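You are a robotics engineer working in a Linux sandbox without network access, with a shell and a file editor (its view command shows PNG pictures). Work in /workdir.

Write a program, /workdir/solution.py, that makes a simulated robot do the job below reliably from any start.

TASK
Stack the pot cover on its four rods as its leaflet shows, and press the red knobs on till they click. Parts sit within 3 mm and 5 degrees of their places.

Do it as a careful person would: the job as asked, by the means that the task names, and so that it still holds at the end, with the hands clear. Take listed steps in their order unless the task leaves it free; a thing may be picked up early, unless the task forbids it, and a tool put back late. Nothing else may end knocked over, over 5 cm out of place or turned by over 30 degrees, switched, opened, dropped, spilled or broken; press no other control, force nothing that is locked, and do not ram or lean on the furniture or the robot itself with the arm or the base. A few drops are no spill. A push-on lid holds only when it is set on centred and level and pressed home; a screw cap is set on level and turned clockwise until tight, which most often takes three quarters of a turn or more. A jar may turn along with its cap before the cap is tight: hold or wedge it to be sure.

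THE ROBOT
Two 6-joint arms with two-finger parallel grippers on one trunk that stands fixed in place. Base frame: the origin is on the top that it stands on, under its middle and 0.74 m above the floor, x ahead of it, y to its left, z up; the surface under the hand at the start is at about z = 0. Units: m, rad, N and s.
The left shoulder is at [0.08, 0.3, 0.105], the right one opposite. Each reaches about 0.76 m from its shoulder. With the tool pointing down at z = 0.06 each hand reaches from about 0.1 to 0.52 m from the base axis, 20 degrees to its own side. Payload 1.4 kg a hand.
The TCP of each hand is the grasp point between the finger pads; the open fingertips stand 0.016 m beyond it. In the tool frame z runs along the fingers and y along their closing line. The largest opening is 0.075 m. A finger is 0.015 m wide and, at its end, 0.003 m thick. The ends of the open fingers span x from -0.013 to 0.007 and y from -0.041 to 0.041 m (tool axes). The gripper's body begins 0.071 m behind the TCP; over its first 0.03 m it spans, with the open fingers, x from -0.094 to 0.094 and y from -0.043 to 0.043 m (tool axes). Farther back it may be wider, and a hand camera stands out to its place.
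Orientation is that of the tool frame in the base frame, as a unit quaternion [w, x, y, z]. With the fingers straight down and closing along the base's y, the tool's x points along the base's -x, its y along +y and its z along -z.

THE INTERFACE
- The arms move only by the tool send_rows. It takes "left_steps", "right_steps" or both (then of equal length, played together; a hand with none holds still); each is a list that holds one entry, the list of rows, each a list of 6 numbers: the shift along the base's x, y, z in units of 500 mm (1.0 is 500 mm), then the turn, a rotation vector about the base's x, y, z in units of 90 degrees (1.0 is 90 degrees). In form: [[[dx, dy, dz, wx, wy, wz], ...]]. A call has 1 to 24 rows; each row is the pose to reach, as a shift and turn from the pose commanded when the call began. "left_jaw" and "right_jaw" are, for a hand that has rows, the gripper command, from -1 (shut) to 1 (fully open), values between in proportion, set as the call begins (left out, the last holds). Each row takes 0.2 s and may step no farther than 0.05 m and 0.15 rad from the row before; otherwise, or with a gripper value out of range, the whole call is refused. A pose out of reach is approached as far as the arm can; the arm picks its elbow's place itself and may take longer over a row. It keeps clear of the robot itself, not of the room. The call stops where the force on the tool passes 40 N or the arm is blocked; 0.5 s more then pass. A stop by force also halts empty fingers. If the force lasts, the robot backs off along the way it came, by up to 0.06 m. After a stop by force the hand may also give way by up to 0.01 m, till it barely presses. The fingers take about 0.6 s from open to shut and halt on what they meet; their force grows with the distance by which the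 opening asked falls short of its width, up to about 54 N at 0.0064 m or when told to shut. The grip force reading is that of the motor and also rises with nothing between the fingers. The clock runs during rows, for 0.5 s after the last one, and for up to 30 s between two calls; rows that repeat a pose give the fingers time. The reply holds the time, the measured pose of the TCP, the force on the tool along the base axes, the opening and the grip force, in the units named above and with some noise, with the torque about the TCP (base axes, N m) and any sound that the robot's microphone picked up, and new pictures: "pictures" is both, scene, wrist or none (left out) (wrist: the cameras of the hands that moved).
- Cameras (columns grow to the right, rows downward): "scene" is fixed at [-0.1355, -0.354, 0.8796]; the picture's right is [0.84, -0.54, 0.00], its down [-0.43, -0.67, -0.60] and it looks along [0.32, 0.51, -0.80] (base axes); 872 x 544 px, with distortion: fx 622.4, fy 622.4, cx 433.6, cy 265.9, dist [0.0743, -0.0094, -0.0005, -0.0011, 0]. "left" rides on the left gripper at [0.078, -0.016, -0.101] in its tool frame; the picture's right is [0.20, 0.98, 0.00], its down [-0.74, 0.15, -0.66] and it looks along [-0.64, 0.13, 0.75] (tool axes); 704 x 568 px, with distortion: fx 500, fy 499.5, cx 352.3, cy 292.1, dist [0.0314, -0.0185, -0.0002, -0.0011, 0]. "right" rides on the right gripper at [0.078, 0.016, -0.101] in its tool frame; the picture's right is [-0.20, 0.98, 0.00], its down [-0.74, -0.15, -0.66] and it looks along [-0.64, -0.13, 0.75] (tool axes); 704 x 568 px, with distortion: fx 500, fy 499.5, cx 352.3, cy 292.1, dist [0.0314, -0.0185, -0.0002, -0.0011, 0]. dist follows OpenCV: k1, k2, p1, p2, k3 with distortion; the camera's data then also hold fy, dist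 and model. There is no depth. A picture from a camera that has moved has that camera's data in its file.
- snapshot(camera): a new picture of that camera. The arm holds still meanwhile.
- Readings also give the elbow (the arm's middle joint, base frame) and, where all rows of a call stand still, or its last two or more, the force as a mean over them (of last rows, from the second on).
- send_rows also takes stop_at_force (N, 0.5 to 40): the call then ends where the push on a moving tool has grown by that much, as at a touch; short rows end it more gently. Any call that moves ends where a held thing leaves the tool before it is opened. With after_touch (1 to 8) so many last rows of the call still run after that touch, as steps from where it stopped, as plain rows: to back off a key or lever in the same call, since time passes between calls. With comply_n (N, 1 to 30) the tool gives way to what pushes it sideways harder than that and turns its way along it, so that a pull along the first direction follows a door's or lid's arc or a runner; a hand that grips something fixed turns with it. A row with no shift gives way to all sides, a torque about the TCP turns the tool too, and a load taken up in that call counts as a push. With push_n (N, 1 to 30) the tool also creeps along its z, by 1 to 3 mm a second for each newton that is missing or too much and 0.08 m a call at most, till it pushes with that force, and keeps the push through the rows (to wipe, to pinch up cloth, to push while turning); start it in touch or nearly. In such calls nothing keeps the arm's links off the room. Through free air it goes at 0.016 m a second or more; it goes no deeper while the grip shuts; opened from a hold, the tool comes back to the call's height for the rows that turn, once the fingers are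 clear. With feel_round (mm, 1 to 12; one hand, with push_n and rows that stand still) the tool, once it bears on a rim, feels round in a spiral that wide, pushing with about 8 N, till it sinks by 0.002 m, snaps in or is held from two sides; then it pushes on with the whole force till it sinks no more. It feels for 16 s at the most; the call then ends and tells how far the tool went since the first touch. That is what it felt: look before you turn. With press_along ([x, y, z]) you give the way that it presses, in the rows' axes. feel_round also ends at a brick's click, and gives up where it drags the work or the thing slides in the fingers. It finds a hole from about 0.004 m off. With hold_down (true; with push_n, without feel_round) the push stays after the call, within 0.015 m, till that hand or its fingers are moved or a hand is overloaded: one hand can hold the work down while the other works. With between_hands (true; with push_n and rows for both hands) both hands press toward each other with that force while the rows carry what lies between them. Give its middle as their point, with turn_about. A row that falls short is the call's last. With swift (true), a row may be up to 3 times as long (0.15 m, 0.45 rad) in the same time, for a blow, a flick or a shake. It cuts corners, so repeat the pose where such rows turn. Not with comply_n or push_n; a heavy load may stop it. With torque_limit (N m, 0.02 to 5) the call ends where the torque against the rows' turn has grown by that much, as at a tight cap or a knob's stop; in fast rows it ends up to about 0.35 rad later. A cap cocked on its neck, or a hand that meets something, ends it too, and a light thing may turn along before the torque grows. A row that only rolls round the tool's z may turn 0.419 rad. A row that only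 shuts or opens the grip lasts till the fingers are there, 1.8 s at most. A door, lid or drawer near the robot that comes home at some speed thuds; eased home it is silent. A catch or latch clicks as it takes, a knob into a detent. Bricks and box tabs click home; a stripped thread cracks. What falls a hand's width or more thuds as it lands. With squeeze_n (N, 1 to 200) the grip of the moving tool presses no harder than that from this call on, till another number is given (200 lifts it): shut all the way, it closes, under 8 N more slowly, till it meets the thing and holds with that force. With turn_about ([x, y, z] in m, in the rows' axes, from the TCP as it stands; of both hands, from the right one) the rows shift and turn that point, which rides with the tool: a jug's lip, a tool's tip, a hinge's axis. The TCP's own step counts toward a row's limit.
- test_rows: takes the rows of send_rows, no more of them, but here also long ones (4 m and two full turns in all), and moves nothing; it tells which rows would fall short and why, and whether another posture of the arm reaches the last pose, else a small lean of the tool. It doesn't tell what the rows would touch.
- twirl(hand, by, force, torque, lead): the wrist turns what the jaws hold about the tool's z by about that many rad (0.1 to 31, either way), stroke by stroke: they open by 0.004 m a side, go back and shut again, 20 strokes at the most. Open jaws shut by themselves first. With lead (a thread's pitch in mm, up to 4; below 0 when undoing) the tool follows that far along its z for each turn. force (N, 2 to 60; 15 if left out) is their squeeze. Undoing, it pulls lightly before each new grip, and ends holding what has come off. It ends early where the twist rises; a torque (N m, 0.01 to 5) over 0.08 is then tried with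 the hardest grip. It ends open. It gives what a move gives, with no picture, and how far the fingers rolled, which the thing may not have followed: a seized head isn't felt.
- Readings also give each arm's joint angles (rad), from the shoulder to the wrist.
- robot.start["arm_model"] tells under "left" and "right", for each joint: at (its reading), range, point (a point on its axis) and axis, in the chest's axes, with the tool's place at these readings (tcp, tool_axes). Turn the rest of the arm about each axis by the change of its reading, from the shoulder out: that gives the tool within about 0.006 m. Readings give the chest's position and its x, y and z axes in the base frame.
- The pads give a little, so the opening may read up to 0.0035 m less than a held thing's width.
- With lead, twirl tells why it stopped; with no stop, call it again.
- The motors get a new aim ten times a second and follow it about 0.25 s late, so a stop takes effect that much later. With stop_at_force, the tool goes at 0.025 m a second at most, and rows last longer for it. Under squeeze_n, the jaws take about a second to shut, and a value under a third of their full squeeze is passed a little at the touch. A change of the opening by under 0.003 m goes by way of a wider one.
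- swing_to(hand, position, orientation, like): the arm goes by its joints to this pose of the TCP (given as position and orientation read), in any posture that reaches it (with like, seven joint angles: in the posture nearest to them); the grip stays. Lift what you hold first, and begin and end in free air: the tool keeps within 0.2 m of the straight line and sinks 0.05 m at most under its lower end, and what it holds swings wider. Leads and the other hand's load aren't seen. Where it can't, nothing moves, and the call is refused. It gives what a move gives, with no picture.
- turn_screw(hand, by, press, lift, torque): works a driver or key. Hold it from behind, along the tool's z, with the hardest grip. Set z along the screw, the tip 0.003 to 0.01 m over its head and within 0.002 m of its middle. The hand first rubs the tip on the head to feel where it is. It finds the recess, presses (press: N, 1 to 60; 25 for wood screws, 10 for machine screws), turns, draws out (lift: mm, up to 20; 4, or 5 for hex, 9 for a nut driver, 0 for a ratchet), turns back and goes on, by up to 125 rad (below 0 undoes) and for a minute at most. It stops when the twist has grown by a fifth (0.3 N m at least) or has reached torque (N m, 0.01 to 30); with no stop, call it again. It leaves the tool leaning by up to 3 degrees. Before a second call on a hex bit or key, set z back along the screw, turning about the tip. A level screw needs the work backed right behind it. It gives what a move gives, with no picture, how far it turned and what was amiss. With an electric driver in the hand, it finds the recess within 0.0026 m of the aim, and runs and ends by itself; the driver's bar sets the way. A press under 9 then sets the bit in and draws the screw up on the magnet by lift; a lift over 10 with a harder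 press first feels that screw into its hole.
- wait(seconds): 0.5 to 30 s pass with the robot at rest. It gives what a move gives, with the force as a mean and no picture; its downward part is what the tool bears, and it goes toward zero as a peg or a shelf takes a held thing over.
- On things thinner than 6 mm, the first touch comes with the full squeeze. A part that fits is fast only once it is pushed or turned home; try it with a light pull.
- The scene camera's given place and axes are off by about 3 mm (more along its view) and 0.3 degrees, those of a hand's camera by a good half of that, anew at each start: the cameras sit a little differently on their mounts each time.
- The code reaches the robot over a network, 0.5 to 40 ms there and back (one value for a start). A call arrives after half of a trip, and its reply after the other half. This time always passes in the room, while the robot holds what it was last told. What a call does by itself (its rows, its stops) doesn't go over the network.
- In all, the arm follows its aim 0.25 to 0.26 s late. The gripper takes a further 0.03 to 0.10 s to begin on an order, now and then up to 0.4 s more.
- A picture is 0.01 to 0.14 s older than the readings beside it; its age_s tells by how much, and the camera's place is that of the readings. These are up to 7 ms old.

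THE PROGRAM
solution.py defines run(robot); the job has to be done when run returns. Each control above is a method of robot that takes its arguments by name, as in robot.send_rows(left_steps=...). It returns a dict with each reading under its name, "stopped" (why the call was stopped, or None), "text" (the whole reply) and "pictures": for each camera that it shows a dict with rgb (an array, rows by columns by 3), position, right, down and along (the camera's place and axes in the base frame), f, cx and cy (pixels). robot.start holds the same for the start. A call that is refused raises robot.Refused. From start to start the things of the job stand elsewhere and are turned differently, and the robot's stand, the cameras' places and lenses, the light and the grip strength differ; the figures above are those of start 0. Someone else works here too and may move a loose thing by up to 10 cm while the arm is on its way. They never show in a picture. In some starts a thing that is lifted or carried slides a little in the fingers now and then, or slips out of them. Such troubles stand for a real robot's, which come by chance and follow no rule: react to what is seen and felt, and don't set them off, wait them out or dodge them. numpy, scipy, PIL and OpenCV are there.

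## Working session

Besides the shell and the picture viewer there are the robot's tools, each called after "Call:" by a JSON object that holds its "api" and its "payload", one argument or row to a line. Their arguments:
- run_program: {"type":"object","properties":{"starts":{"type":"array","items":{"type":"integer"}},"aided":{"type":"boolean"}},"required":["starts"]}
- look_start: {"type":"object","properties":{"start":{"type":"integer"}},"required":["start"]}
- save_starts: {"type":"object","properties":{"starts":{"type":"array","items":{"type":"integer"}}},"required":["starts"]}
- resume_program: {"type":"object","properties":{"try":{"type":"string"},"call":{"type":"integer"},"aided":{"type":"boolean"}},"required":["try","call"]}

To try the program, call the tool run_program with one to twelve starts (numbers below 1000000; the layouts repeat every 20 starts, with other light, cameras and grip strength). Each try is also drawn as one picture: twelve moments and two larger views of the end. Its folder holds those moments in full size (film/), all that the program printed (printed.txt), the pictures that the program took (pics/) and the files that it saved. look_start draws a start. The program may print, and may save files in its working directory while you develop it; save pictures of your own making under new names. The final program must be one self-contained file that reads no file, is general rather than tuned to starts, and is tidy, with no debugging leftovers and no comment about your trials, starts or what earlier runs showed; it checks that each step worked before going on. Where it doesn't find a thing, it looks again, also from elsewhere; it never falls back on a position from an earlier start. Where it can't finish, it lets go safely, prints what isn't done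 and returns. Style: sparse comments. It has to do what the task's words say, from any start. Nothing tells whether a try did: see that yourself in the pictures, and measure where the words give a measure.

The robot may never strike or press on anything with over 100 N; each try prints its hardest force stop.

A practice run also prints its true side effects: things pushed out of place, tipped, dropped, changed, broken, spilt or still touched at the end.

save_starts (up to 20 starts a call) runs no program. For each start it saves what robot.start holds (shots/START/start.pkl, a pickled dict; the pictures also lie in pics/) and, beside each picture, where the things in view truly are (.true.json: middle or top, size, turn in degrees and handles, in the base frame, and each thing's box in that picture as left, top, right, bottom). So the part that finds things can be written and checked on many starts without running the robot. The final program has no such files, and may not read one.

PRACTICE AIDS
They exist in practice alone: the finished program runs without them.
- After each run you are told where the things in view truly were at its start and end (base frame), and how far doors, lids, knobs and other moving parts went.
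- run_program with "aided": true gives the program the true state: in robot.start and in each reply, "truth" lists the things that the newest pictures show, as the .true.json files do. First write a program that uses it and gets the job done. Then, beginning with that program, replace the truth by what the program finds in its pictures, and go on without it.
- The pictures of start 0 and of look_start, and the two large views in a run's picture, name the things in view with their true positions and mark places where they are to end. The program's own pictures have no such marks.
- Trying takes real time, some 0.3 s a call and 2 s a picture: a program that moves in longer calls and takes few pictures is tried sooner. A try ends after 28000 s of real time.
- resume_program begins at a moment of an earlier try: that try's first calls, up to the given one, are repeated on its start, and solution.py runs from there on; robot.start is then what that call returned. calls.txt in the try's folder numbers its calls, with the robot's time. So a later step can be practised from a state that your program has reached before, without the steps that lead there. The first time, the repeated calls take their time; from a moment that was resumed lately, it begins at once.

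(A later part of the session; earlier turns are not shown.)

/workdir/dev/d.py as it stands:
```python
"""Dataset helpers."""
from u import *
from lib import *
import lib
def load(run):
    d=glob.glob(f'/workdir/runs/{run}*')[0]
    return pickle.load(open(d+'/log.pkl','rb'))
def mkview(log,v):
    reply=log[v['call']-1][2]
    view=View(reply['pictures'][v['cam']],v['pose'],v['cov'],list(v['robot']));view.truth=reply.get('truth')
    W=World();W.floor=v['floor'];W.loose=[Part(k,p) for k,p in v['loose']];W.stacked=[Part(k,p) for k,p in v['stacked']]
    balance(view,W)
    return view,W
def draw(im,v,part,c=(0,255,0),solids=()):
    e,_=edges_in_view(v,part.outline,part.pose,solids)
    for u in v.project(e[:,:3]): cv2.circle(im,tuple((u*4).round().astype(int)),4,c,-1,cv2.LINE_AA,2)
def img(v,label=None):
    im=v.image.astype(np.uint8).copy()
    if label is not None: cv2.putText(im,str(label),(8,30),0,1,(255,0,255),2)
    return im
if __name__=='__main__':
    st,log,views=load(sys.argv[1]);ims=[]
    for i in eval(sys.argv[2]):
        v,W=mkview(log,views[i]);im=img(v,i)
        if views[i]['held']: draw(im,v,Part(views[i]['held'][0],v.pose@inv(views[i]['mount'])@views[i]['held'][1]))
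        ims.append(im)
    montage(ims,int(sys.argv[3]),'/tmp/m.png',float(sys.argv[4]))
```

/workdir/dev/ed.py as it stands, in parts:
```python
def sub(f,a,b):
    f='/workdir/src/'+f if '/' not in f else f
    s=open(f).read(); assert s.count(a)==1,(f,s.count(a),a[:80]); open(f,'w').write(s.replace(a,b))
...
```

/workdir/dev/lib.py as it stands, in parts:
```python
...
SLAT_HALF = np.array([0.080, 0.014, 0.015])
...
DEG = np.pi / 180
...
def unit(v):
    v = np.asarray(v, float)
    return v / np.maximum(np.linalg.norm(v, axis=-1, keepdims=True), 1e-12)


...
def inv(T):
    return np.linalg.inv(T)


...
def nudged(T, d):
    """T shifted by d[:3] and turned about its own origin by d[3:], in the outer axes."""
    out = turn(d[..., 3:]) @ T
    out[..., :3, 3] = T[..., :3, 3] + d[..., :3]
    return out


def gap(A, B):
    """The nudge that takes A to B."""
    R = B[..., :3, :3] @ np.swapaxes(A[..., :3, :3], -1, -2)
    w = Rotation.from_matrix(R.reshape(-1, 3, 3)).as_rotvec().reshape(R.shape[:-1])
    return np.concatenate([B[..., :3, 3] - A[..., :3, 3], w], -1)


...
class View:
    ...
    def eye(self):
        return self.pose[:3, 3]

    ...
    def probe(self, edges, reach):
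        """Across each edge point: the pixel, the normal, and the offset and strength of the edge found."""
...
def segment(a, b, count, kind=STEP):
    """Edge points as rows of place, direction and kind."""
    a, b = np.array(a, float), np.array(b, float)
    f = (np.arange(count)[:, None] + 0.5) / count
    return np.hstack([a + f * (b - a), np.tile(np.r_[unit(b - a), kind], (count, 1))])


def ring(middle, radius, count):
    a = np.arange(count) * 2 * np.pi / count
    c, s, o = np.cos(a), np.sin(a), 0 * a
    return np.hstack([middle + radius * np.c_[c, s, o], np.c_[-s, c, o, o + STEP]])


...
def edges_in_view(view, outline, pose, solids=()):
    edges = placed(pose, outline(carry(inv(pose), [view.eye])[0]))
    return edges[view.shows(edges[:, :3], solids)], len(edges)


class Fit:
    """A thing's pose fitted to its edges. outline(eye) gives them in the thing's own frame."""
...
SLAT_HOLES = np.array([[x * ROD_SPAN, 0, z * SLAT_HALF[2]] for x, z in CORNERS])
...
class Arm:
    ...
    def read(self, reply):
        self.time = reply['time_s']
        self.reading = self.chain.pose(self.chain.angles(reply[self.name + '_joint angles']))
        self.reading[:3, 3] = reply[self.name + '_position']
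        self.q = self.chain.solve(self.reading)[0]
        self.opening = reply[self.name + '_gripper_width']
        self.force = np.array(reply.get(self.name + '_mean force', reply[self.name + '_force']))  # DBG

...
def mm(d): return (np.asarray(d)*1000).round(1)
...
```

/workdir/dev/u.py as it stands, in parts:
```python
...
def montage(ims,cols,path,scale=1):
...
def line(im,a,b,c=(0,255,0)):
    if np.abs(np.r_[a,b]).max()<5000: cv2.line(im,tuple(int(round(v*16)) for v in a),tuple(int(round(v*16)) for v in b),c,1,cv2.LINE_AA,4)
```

View /tmp/m.png

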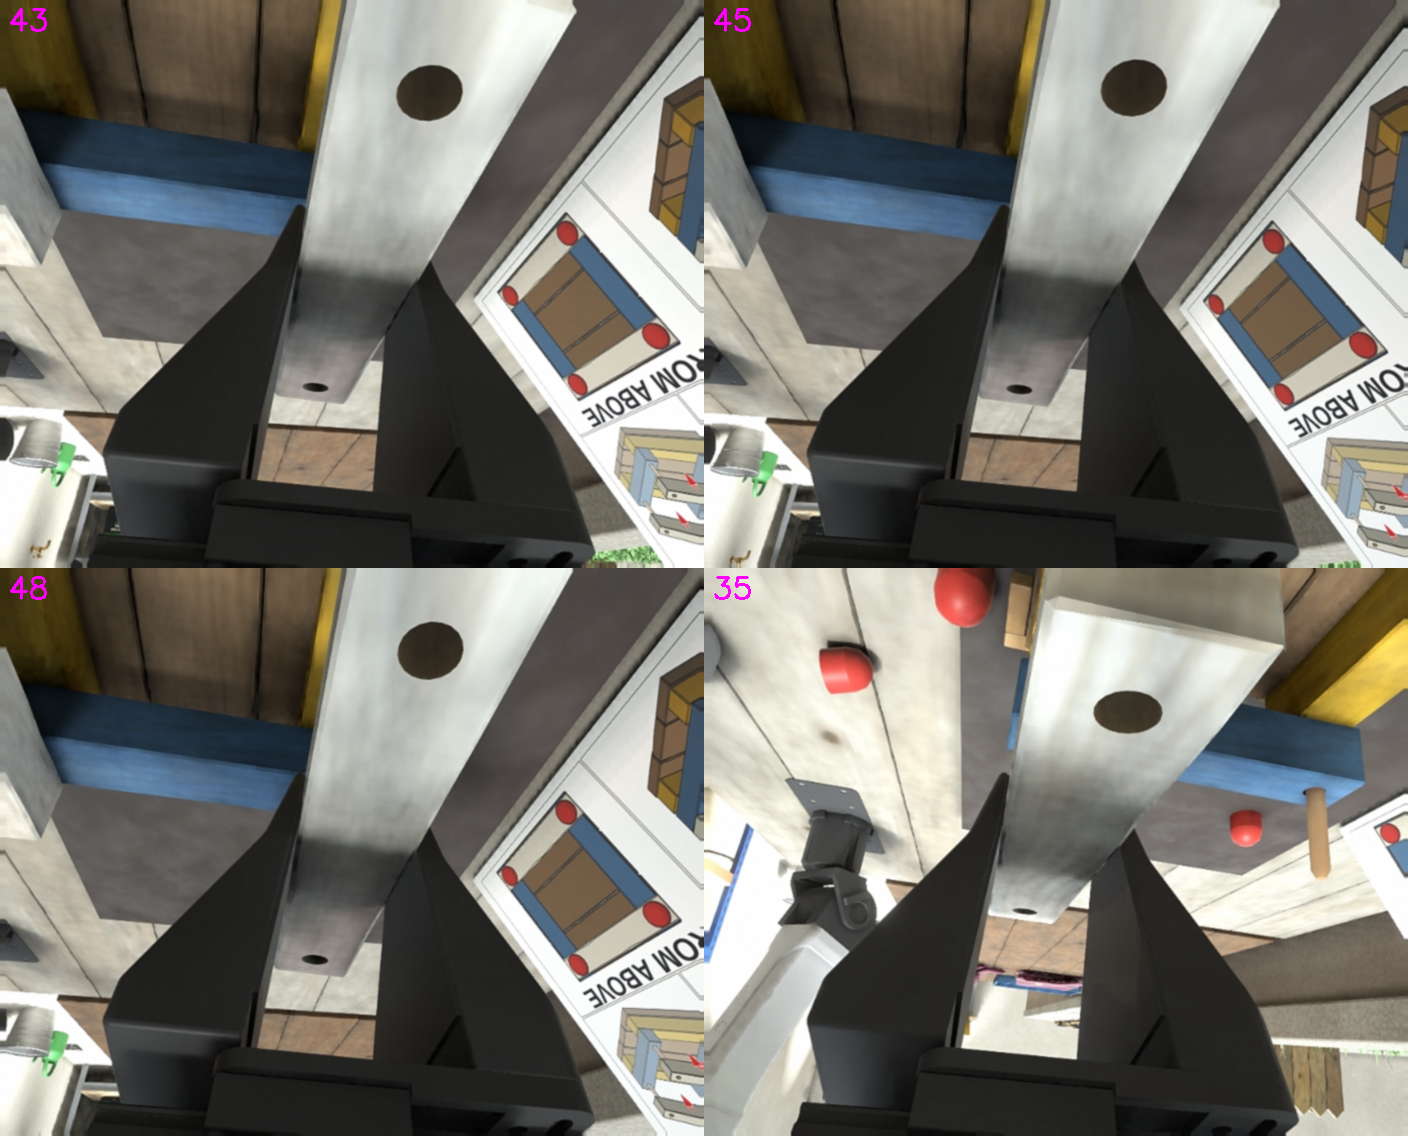

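```bash
cd /workdir && cat > dev/theld.py <<'E'
"""Held part's estimated place against the truth, both relative to the floor."""
from d import *
for run in sys.argv[1:]:
    st,log,views=load(run)
    F=[t for l in log for t in (l[2].get('truth') or []) if t['name']=='pot cover floor']
    print(run,'floor',{(tuple(t['centre']),t['yaw']) for t in F},'est yaw',np.arctan2(views[0]['floor'][1,0],views[0]['floor'][0,0])/DEG)
    for i,v in enumerate(views):
        tr=log[v['call']-1][2].get('truth')
        if not v['held'] or not tr: continue
        T=v['pose']@inv(v['mount'])@v['held'][1]
        f=([t for t in tr if t['name']=='pot cover floor'] or F)[0];f0=np.array(f['centre'])*[1,1,0]
        t=min(tr,key=lambda t:np.linalg.norm(t['centre']-T[:3,3]))
        e=T[:3,3]-v['floor'][:3,3]
        print(i,v['held'][0],mm(e),round(np.arctan2(T[1,0],T[0,0])/DEG,2),mm(T[:2,2]),'true-est',mm(t['centre']-f0-e),t['yaw'],t['tilt'])
E
cd dev && python3 theld.py 008 007 | cut -c1-200; python3 - <<'E'
from d import *
st,log,views=load('008')
for k in list(range(160,164))+list(range(167,171))+[178,179,180]:
    r=log[k][2];print(k+1,{a:b for a,b in log[k][1].items() if 'steps' not in a},r['left_position'],r['left_force'],r['left_torque'],r['left_joint angles'])
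E
```

```text
008 floor {((0.315, 0.15, 0.071), -90.0)} est yaw -0.3597485544425345
10 yellow [-66.7   3.2 161.5] 89.65 [ 2.6 -1.7] true-est [-0.3 -1.2  0.5] 90.0 0
11 yellow [-65.5   1.  149.4] 89.46 [4.7 8.4] true-est [-0.5 -2.   0.6] 90.0 1
15 yellow [ 61.2   0.2 162.6] -90.39 [-160.4   58.1] true-est [ 0.8  0.8 -3.6] 90.0 11
16 yellow [ 30.  207.2  71.9] 14.84 [-13.5 -10.6] true-est [-2.  -1.2 -2.9] -165.0 3
19 yellow [ 62.1  -1.1 163.5] -90.37 [-81.5   3.4] true-est [ 0.9  1.1 -0.5] 90.0 4
20 yellow [ 63.   -0.  151.5] -90.26 [-48.7  -2.9] true-est [ 1.   1.  -0.5] 90.0 3
24 blue [  3.1  62.3 164. ] -0.52 [4.4 0.7] true-est [-1.1 -0.3  0. ] 180.0 1
25 blue [  0.6  64.1 150.9] -0.49 [ 8.5 -1.7] true-est [-1.6 -1.1  0.1] 180.0 1
29 blue [ -1.1 -65.4 162.3] -0.68 [ 6.3 -4.5] true-est [-0.9 -0.6 -0.3] 180.0 1
30 blue [ -0.2 -63.6 149.6] -0.65 [ 4.7 -3.1] true-est [-1.8 -0.4 -0.6] 180.0 0
34 white [-64.5   5.1 163.4] -89.7 [-3.9 13.6] true-est [ 0.5  0.9 -0.4] 91.0 1
35 white [-64.4   1.8 150.9] -90.23 [ 2.3 -0.7] true-est [0.4 1.2 0.1] 90.0 0
39 white [-190.3  359.5   40.1] 89.51 [485.6  -7.8] true-est [-3.7 -1.5 -1.1] -90.0 151
42 white [ 64.1  -0.5 159.3] -90.56 [-77.2  24. ] true-est [-1.1  3.5  1.7] 90.0 176
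43 white [ 63.7   0.7 151.5] -90.56 [-57.1   1.5] true-est [-0.7  4.3  1.5] 90.0 177
44 white [ 63.    0.4 162.2] -90.44 [-66.8   5.5] true-est [-1.   3.6  1.8] 91.0 176
45 white [ 63.1   0.1 150.6] -90.46 [-45.7  -3.8] true-est [-1.1  3.9  1.4] 90.0 177
46 white [-98.7  72.8 167.1] -103.33 [-275.3   14.4] true-est [-1.3  2.2  1.9] 78.0 164
47 white [ 63.    2.  163.7] -90.36 [-75.2  -7.3] true-est [-1.   2.   1.3] 91.0 176
48 white [ 62.8   1.2 151.4] -90.33 [-50.9  -5.9] true-est [-0.8  2.8  1.6] 91.0 177
52 red [-64.7 -61.3 160.8] -90.26 [-3.6 -7.5] true-est [0.7 0.3 0.2] -5.0 1
53 red [-64.7 -62.6 149.4] -90.23 [ 0.1 -1.8] true-est [ 0.7 -0.4 -0.4] -5.0 1
59 red [ -60.6 -209.6   72.8] -59.99 [ 201.  -350.7] true-est [ 1.6  0.6 -0.8] -43.0 24
62 red [ 65.3  64.8 164. ] -15.31 [-12.7  -0.6] true-est [-1.3  0.2 -0. ] 0.0 0
63 red [ 64.9  64.6 150. ] -15.31 [-3.5 -0.8] true-est [-0.9  0.4 -0. ] 0.0 0
67 red [ 63.7 -63.8 162.2] -90.15 [ 0.7 -3.3] true-est [ 0.3  1.8 -0.2] -143.0 1
68 red [ 62.9 -62.5 148.2] -90.3 [ 2.3 -2. ] true-est [ 0.1  0.5 -0.2] -143.0 1
72 red [-63.5  66.3 161.3] 104.39 [  3.4 -25.8] true-est [-1.5 -1.3 -1.3] -88.0 1
73 red [-63.8  63.7 148.4] 104.76 [ 0.7 -0.5] true-est [-1.2 -0.7 -1.4] -88.0 0
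007 floor {((0.316, -0.148, 0.073), -90.0), ((0.316, -0.149, 0.071), -90.0), ((0.315, -0.15, 0.071), -90.0)} est yaw 0.2851154798682167
11 yellow [-64.4  -2.9 166.3] 90.19 [-5.7 -1.2] true-est [ 0.4  0.9 -0.3] -90.0 0
12 yellow [-63.9  -1.5 152. ] 90.01 [ 0.7 -4.6] true-est [-0.1 -0.5  1. ] -90.0 0
15 yellow [ 63.    0.6 162. ] 89.91 [-159.5    3.3] true-est [-0.  -1.6  1. ] -91.0 9
16 yellow [ 64.1   0.9 149. ] 90.36 [-102.    -0.8] true-est [-1.1 -0.9  1. ] -90.0 6
19 blue [ -1.1 -64.3 163.5] 0.23 [-6.2  3. ] true-est [-0.9  0.3  0.5] 0.0 0
20 blue [  0.7 -65.5 150. ] 0.07 [-1.1  6.2] true-est [-0.7  0.5  0. ] 0.0 0
23 blue [ -2.6  65.8 163.5] -0.17 [11.3 75.3] true-est [-1.4 -1.8  0.5] -1.0 5
24 blue [ -1.5  65.5 151. ] -0.05 [ 3.7 47.8] true-est [0.5 0.5 1. ] 0.0 3
30 white [-64.5  -0.3 165.7] 90.0 [-13.9   0.3] true-est [ 0.5  1.3 -0.7] -90.0 0
31 white [-64.6  -0.4 151.3] 90.31 [1.8 4.4] true-est [-0.4  1.4 -0.3] -90.0 1
39 white [ 59.8  -1.3 161.4] 90.18 [-154.    -8.9] true-est [-0.8 -0.7  0.6] 90.0 9
40 white [ 61.4   0.  149.8] 90.12 [-103.4    0.5] true-est [-0.4 -0.   0.2] 90.0 6
43 red [-63.4  62.5 162.1] 75.05 [-2.3  7.3] true-est [ 0.4  0.5 -0.1] -151.0 0
44 red [-63.7  63.5 149.1] 75.17 [ 1.8 16.1] true-est [ 0.7  0.5 -0.1] -151.0 1
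45 red [-63.9  63.9 132.3] 75.17 [ -5.8 -11.5] true-est [-0.1  0.1 -0.3] -151.0 0
48 red [ 70.  -62.6 161.3] 14.92 [-11.2  -1.6] true-est [-1.  -1.4  0.7] -177.0 0
49 red [ 66.8 -63.8 149.9] 14.95 [-5.9  0.5] true-est [-0.8 -1.2  0.1] -177.0 0
50 red [ 65.6 -63.5 126.9] 15.25 [-27.1  -7. ] true-est [-1.6 -0.5  5.1] -177.0 0
53 red [-61.  -63.6 163.9] 15.47 [-15.7  -2.1] true-est [-1.  -0.4  0.1] -25.0 1
54 red [-63.9 -64.7 151.3] 15.47 [-7.4  0.2] true-est [-1.1 -0.3  0.7] -25.0 0
55 red [-63.1 -63.6 129.8] 15.66 [-30.5  -8.6] true-est [-0.9 -0.4  2.2] -25.0 0
58 red [ 63.5  64.2 164.1] -89.84 [-2.3  0.8] true-est [ 0.5 -1.2 -1.1] -143.0 0
59 red [ 64.   63.1 150. ] -90.02 [1.6 4.1] true-est [-0.  -0.1 -1. ] -143.0 0
60 red [ 63.9  68.8 129.9] -89.57 [-12.5  13.4] true-est [-0.9 -3.8  3.1] -144.0 1
161 {'pictures': 'wrist'} [0.3789, 0.1579, 0.1566] [-1.4, 0.5, -0.3] [0.01, 0.03, -0.01] [0.408, 0.237, 0.0, 1.414, 1.346, 1.312, -1.154]
162 {'stop_at_force': 12} [0.3783, 0.1575, 0.1495] [-2.8, 1.8, -0.6] [-0.13, -0.03, -0.01] [0.403, 0.257, 0.0, 1.417, 1.347, 1.297, -1.15]
163 {'stop_at_force': 12} [0.3785, 0.1574, 0.1496] [-3.3, 1.8, -1.5] [-0.06, -0.03, 0.02] [0.401, 0.274, 0.0, 1.395, 1.368, 1.293, -1.152]
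164 {} [0.3779, 0.1575, 0.1666] [0.2, 0.7, -0.2] [0.01, 0.02, -0.09] [0.415, 0.241, 0.0, 1.37, 1.384, 1.321, -1.143]
168 {'pictures': 'wrist'} [0.3783, 0.1575, 0.1563] [-2.8, 2.1, -2.5] [-0.01, 0.0, -0.06] [0.417, 0.255, 0.0, 1.395, 1.365, 1.326, -1.145]
169 {'stop_at_force': 12} [0.3777, 0.1573, 0.1495] [-3.7, 1.5, -0.4] [-0.08, 0.02, -0.03] [0.41, 0.264, 0.0, 1.408, 1.356, 1.309, -1.147]
170 {'stop_at_force': 12} [0.378, 0.1578, 0.1499] [-3.8, 1.6, -1.8] [-0.04, -0.06, 0.0] [0.407, 0.281, 0.0, 1.384, 1.381, 1.306, -1.148]
171 {} [0.3797, 0.1571, 0.1669] [4.2, -2.4, 1.2] [-0.04, 0.01, -0.02] [0.424, 0.243, 0.0, 1.368, 1.377, 1.342, -1.14]
179 {} [0.3785, 0.157, 0.1557] [2.4, -1.1, 0.7] [0.02, -0.01, -0.05] [0.424, 0.253, 0.0, 1.396, 1.36, 1.34, -1.133]
180 {'stop_at_force': 12} [0.3798, 0.1552, 0.1334] [0.1, 0.0, 0.5] [0.02, -0.03, -0.02] [0.419, 0.29, 0.0, 1.438, 1.321, 1.321, -1.141]
181 {'stop_at_force': 15} [0.3801, 0.1562, 0.1084] [1.7, -3.2, 0.8] [0.0, 0.0, -0.04] [0.408, 0.29, 0.0, 1.538, 1.227, 1.306, -1.145]
```

```bash
cd /workdir/dev && python3 - <<'E'
from ed import *
sub('/workdir/dev/d.py',"if views[i]['held']: draw(","if views[i]['held']: v.robot.pop();draw(")
E
python3 d.py 008 "[43,15,48,35]" 2 1.0; cat ed.py
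```

```text
def sub(f,a,b):
    f='/workdir/src/'+f if '/' not in f else f
    s=open(f).read(); assert s.count(a)==1,(f,s.count(a),a[:80]); open(f,'w').write(s.replace(a,b))
def cut(f,a,b,new):
    f='/workdir/src/'+f if '/' not in f else f
    s=open(f).read(); i=s.index(a); j=s.index(b,i+1) if b else len(s); open(f,'w').write(s[:i]+new+s[j:])
```

View /tmp/m.png

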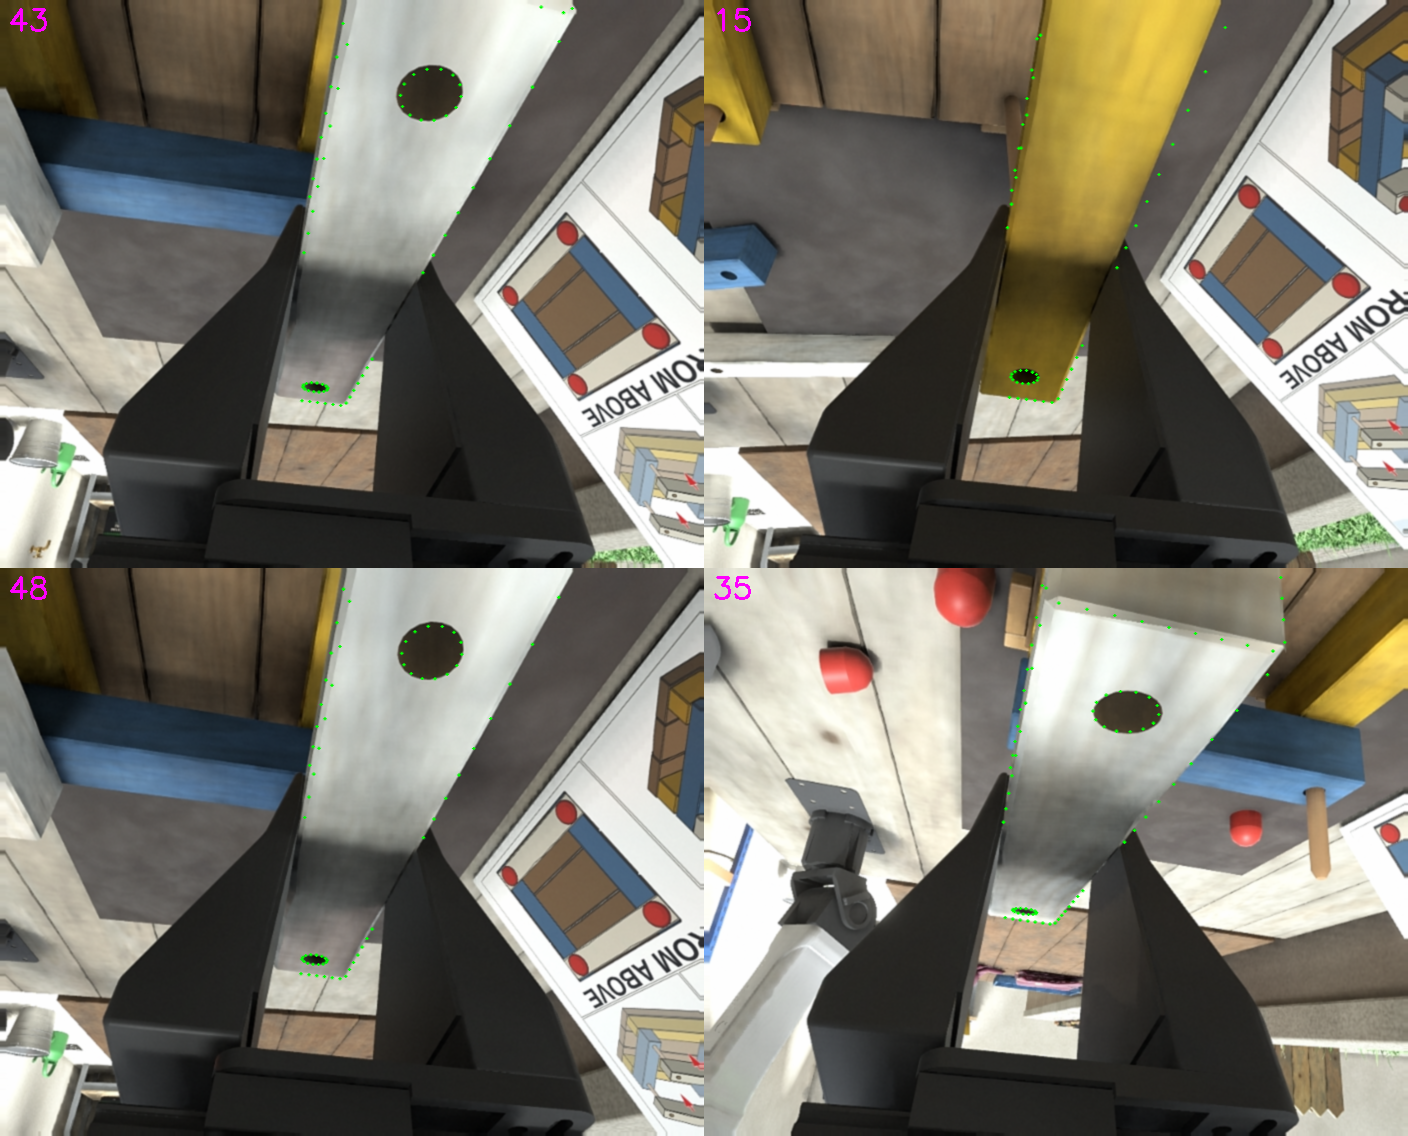

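```bash
cd /workdir/dev && python3 - <<'E'
from d import *
st,log,views=load('008')
ims=[]
for i,(x,y) in [(35,(320,10)),(35,(470,10)),(11,(100,10)),(11,(250,10)),(43,(310,0)),(43,(470,0))]:
    v,W=mkview(log,views[i]);r=log[views[i]['call']-1][2]['pictures'][views[i]['cam']]['rgb']
    ims.append(np.asarray(r)[y:y+130,x:x+150])
montage(ims,3,'/tmp/m.png',3.5)
E
```

```text
(no output)
```

View /tmp/m.png

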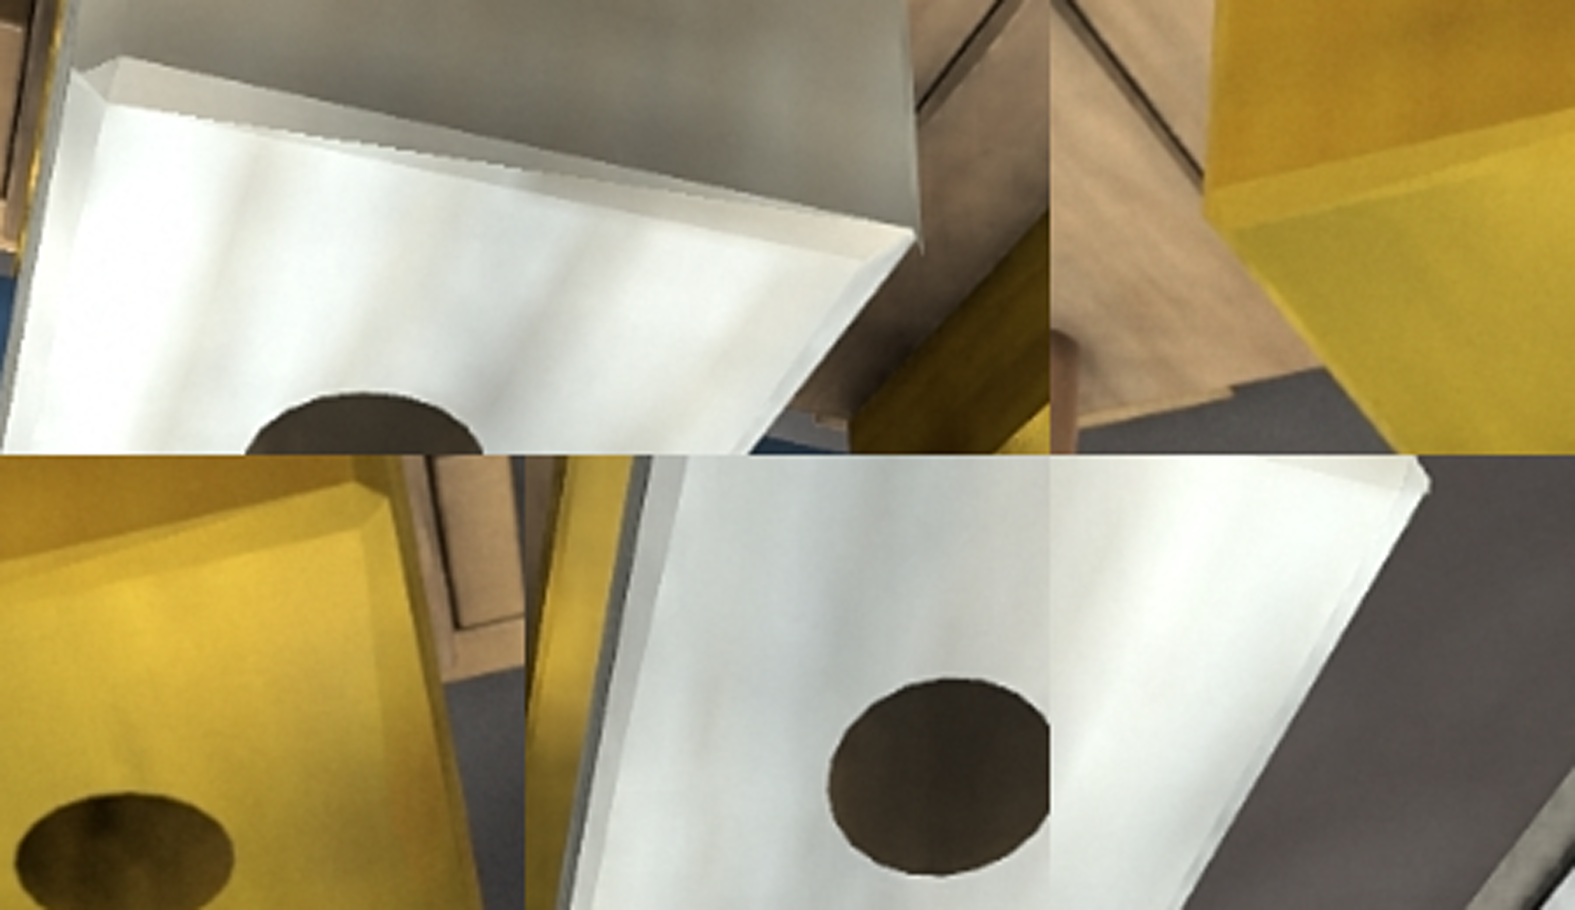

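```bash
cd /workdir/dev && cat > tcham.py <<'E'
from d import *
def make(c,r,lift=0):
    E=[]
    for axis,a,b in itertools.product(range(3),(-1,1),(-1,1)):
        for A,B in itertools.permutations([np.roll([0,a,0],axis),np.roll([0,0,b],axis)]):
            mid=(A+B)*SLAT_HALF-c*B;half=np.eye(3)[axis]*(SLAT_HALF-c)
            E.append((A,B,mid,segment(mid-half,mid+half,9 if axis else 30)))
    def outline(eye):
        out=[p for A,B,m,p in E if (eye-m)@A>0 or (eye-m)@(A+B)>0]
        return np.vstack(out+[ring(h+lift*np.sign(h[2])*Z,r,24) for h in SLAT_HOLES if unit(eye-h)[2]*np.sign(h[2])>.15])
    return outline
data=[]
for run in ('007','008'):
    st,log,views=load(run)
    for i,v in enumerate(views):
        if v['held'] and v['held'][0]!='red' and i%2:
            V,W=mkview(log,v);V.robot.pop();data.append((run,i,V,v['pose']@inv(v['mount'])@v['held'][1]))
    del log
cov=np.diag([.01]*3+[.1]*3)**2
poses=[]
for run,i,V,T in data:
    f=max([Fit([V],make(.0012,.0046),nudged(T,np.r_[(V.eye-T[:3,3])*k,0,0,0]),T,cov,(10,7,5,3,2,2,2)) for k in (-.03,0,.03,.06)],key=lambda f:f.match);poses.append(f.pose)
    print(run,i,round(f.match,2),mm(gap(T,f.pose)))
for c in (.0008,.001,.0012,.0014,.0015,.0016,.002):
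    print(c,[round(np.mean([Fit([V],make(c,r),T,T,cov,(5,3,2,2,2)).match for (_,_,V,_),T in zip(data,poses)]),3) for r in (.0044,.0045,.0046,.0047,.0048,.005)])
E
python3 tcham.py
```

```text
007 11 0.69 [  0.7  -1.7   0.5 -18.3 -24.8 -10.9]
007 15 0.63 [ -0.1  -2.5   1.7 -14.3 -24.7  -4.3]
007 19 0.45 [ -1.1  -0.2   2.9 -19.1 -18.3  -1.2]
007 23 0.41 [-2.1 -0.  -1.4 -5.1 11.1  3.3]
007 31 0.39 [-1.2 -3.3  4.5  3.6 11.4 12.2]
007 39 0.44 [-0.6 -1.6  2.2  1.9 13.4 -3.4]
008 11 0.61 [ 0.1 -1.7  0.9 -4.9  2.5 -2.4]
008 15 0.66 [  0.5   1.9  -1.1 -34.5 -21.   -6.5]
008 19 0.67 [  0.5   0.9   0.7   3.9 -33.8   2.1]
008 25 0.69 [-1.6 -0.   1.4  2.   9.1  3.2]
008 29 0.69 [-1.9 -0.   1.3  5.5  9.7  2.6]
008 35 0.6 [  0.5   1.    0.5   3.8 -27.2   1.1]
008 39 0.76 [ 0.2  0.6 -0.3  2.9 -1.2  9.9]
008 43 0.76 [-0.9  3.3  2.5 20.9  1.1  8.6]
008 45 0.75 [-0.9  3.2  2.6 21.5  1.1  8.1]
008 47 0.77 [-1.   3.1  2.6 22.1  1.9  9.7]
0.0008 [np.float64(0.504), np.float64(0.549), np.float64(0.531), np.float64(0.586), np.float64(0.501), np.float64(0.456)]
0.001 [np.float64(0.596), np.float64(0.612), np.float64(0.661), np.float64(0.62), np.float64(0.595), np.float64(0.532)]
0.0012 [np.float64(0.564), np.float64(0.603), np.float64(0.631), np.float64(0.62), np.float64(0.574), np.float64(0.52)]
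0.0014 [np.float64(0.556), np.float64(0.58), np.float64(0.596), np.float64(0.585), np.float64(0.539), np.float64(0.495)]
0.0015 [np.float64(0.552), np.float64(0.567), np.float64(0.582), np.float64(0.56), np.float64(0.525), np.float64(0.488)]
0.0016 [np.float64(0.534), np.float64(0.565), np.float64(0.567), np.float64(0.557), np.float64(0.534), np.float64(0.476)]
0.002 [np.float64(0.482), np.float64(0.491), np.float64(0.495), np.float64(0.417), np.float64(0.416), np.float64(0.405)]
```

```bash
cd /workdir/dev && python3 - <<'E'
s=open('tcham.py').read()
s=s[:s.index('poses=[]')]+'''poses=[];ims=[]
for run,i,V,T in data:
    f=max([Fit([V],make(.001,.0046),nudged(T,np.r_[(V.eye-T[:3,3])*k,0,0,0]),T,cov,R) for k in (-.01,0,.01,.02,.03,.04) for R in [(10,7,5,3,2,2,2),(4,3,3,2,2,2)]],key=lambda f:f.match);poses.append(f.pose)
    print(run,i,round(f.match,2),mm(gap(T,f.pose)))
    if (run,i) in (('008',35),('008',43),('007',31),('007',19),('008',11),('007',39)):
        im=img(V,i);e,_=edges_in_view(V,make(.001,.0046),f.pose);uv,n,o,s=V.probe(e,3)
        for u,a,b,c in zip(uv,n,o,s):
            line(im,u,u+a*b*10,(0,255,0) if c>7 else (255,0,0));cv2.circle(im,tuple(u.round().astype(int)),1,(0,0,255),-1)
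        ims.append(im[:450,80:620])
montage(ims,3,'/tmp/m.png',1)
'''
open('tcham.py','w').write(s)
E
python3 tcham.py
```

```text
007 11 0.39 [  0.2  -2.5   1.1  -5.5 -22.6  -4.7]
007 15 0.48 [ -1.1  -1.2   2.4  13.6 -11.   13. ]
007 19 0.58 [ -1.7  -0.7   1.3 -34.2  11.8  -6.2]
007 23 0.78 [-1.5  0.1  0.  -8.9 16.1  0.5]
007 31 0.46 [ -0.7  -2.9   2.9 -42.3  -6.4  -2.4]
007 39 0.58 [ -0.9  -2.7   1.3 -24.6   5.9  -4. ]
008 11 0.63 [ 0.1 -1.2  0.8 -4.3  2.4 -2.2]
008 15 0.69 [  0.2   2.1  -1.5 -41.7   2.4 -10.1]
008 19 0.7 [-0.   1.1  0.8  5.6  2.5  2.5]
008 25 0.7 [-1.1  0.1  0.9 -3.3  4.6  2. ]
008 29 0.72 [-1.2  0.   0.8  0.1  6.1  1.8]
008 35 0.64 [0.  1.1 0.7 5.3 2.3 0.7]
008 39 0.74 [-0.5  0.3  0.2 -1.3 -5.9 -2.1]
008 43 0.77 [-0.9  3.1  2.3 19.1  1.2  8.5]
008 45 0.75 [-0.9  3.1  2.4 20.3  1.4  7.8]
008 47 0.78 [-1.   3.   2.4 20.3  2.2  9.3]
```

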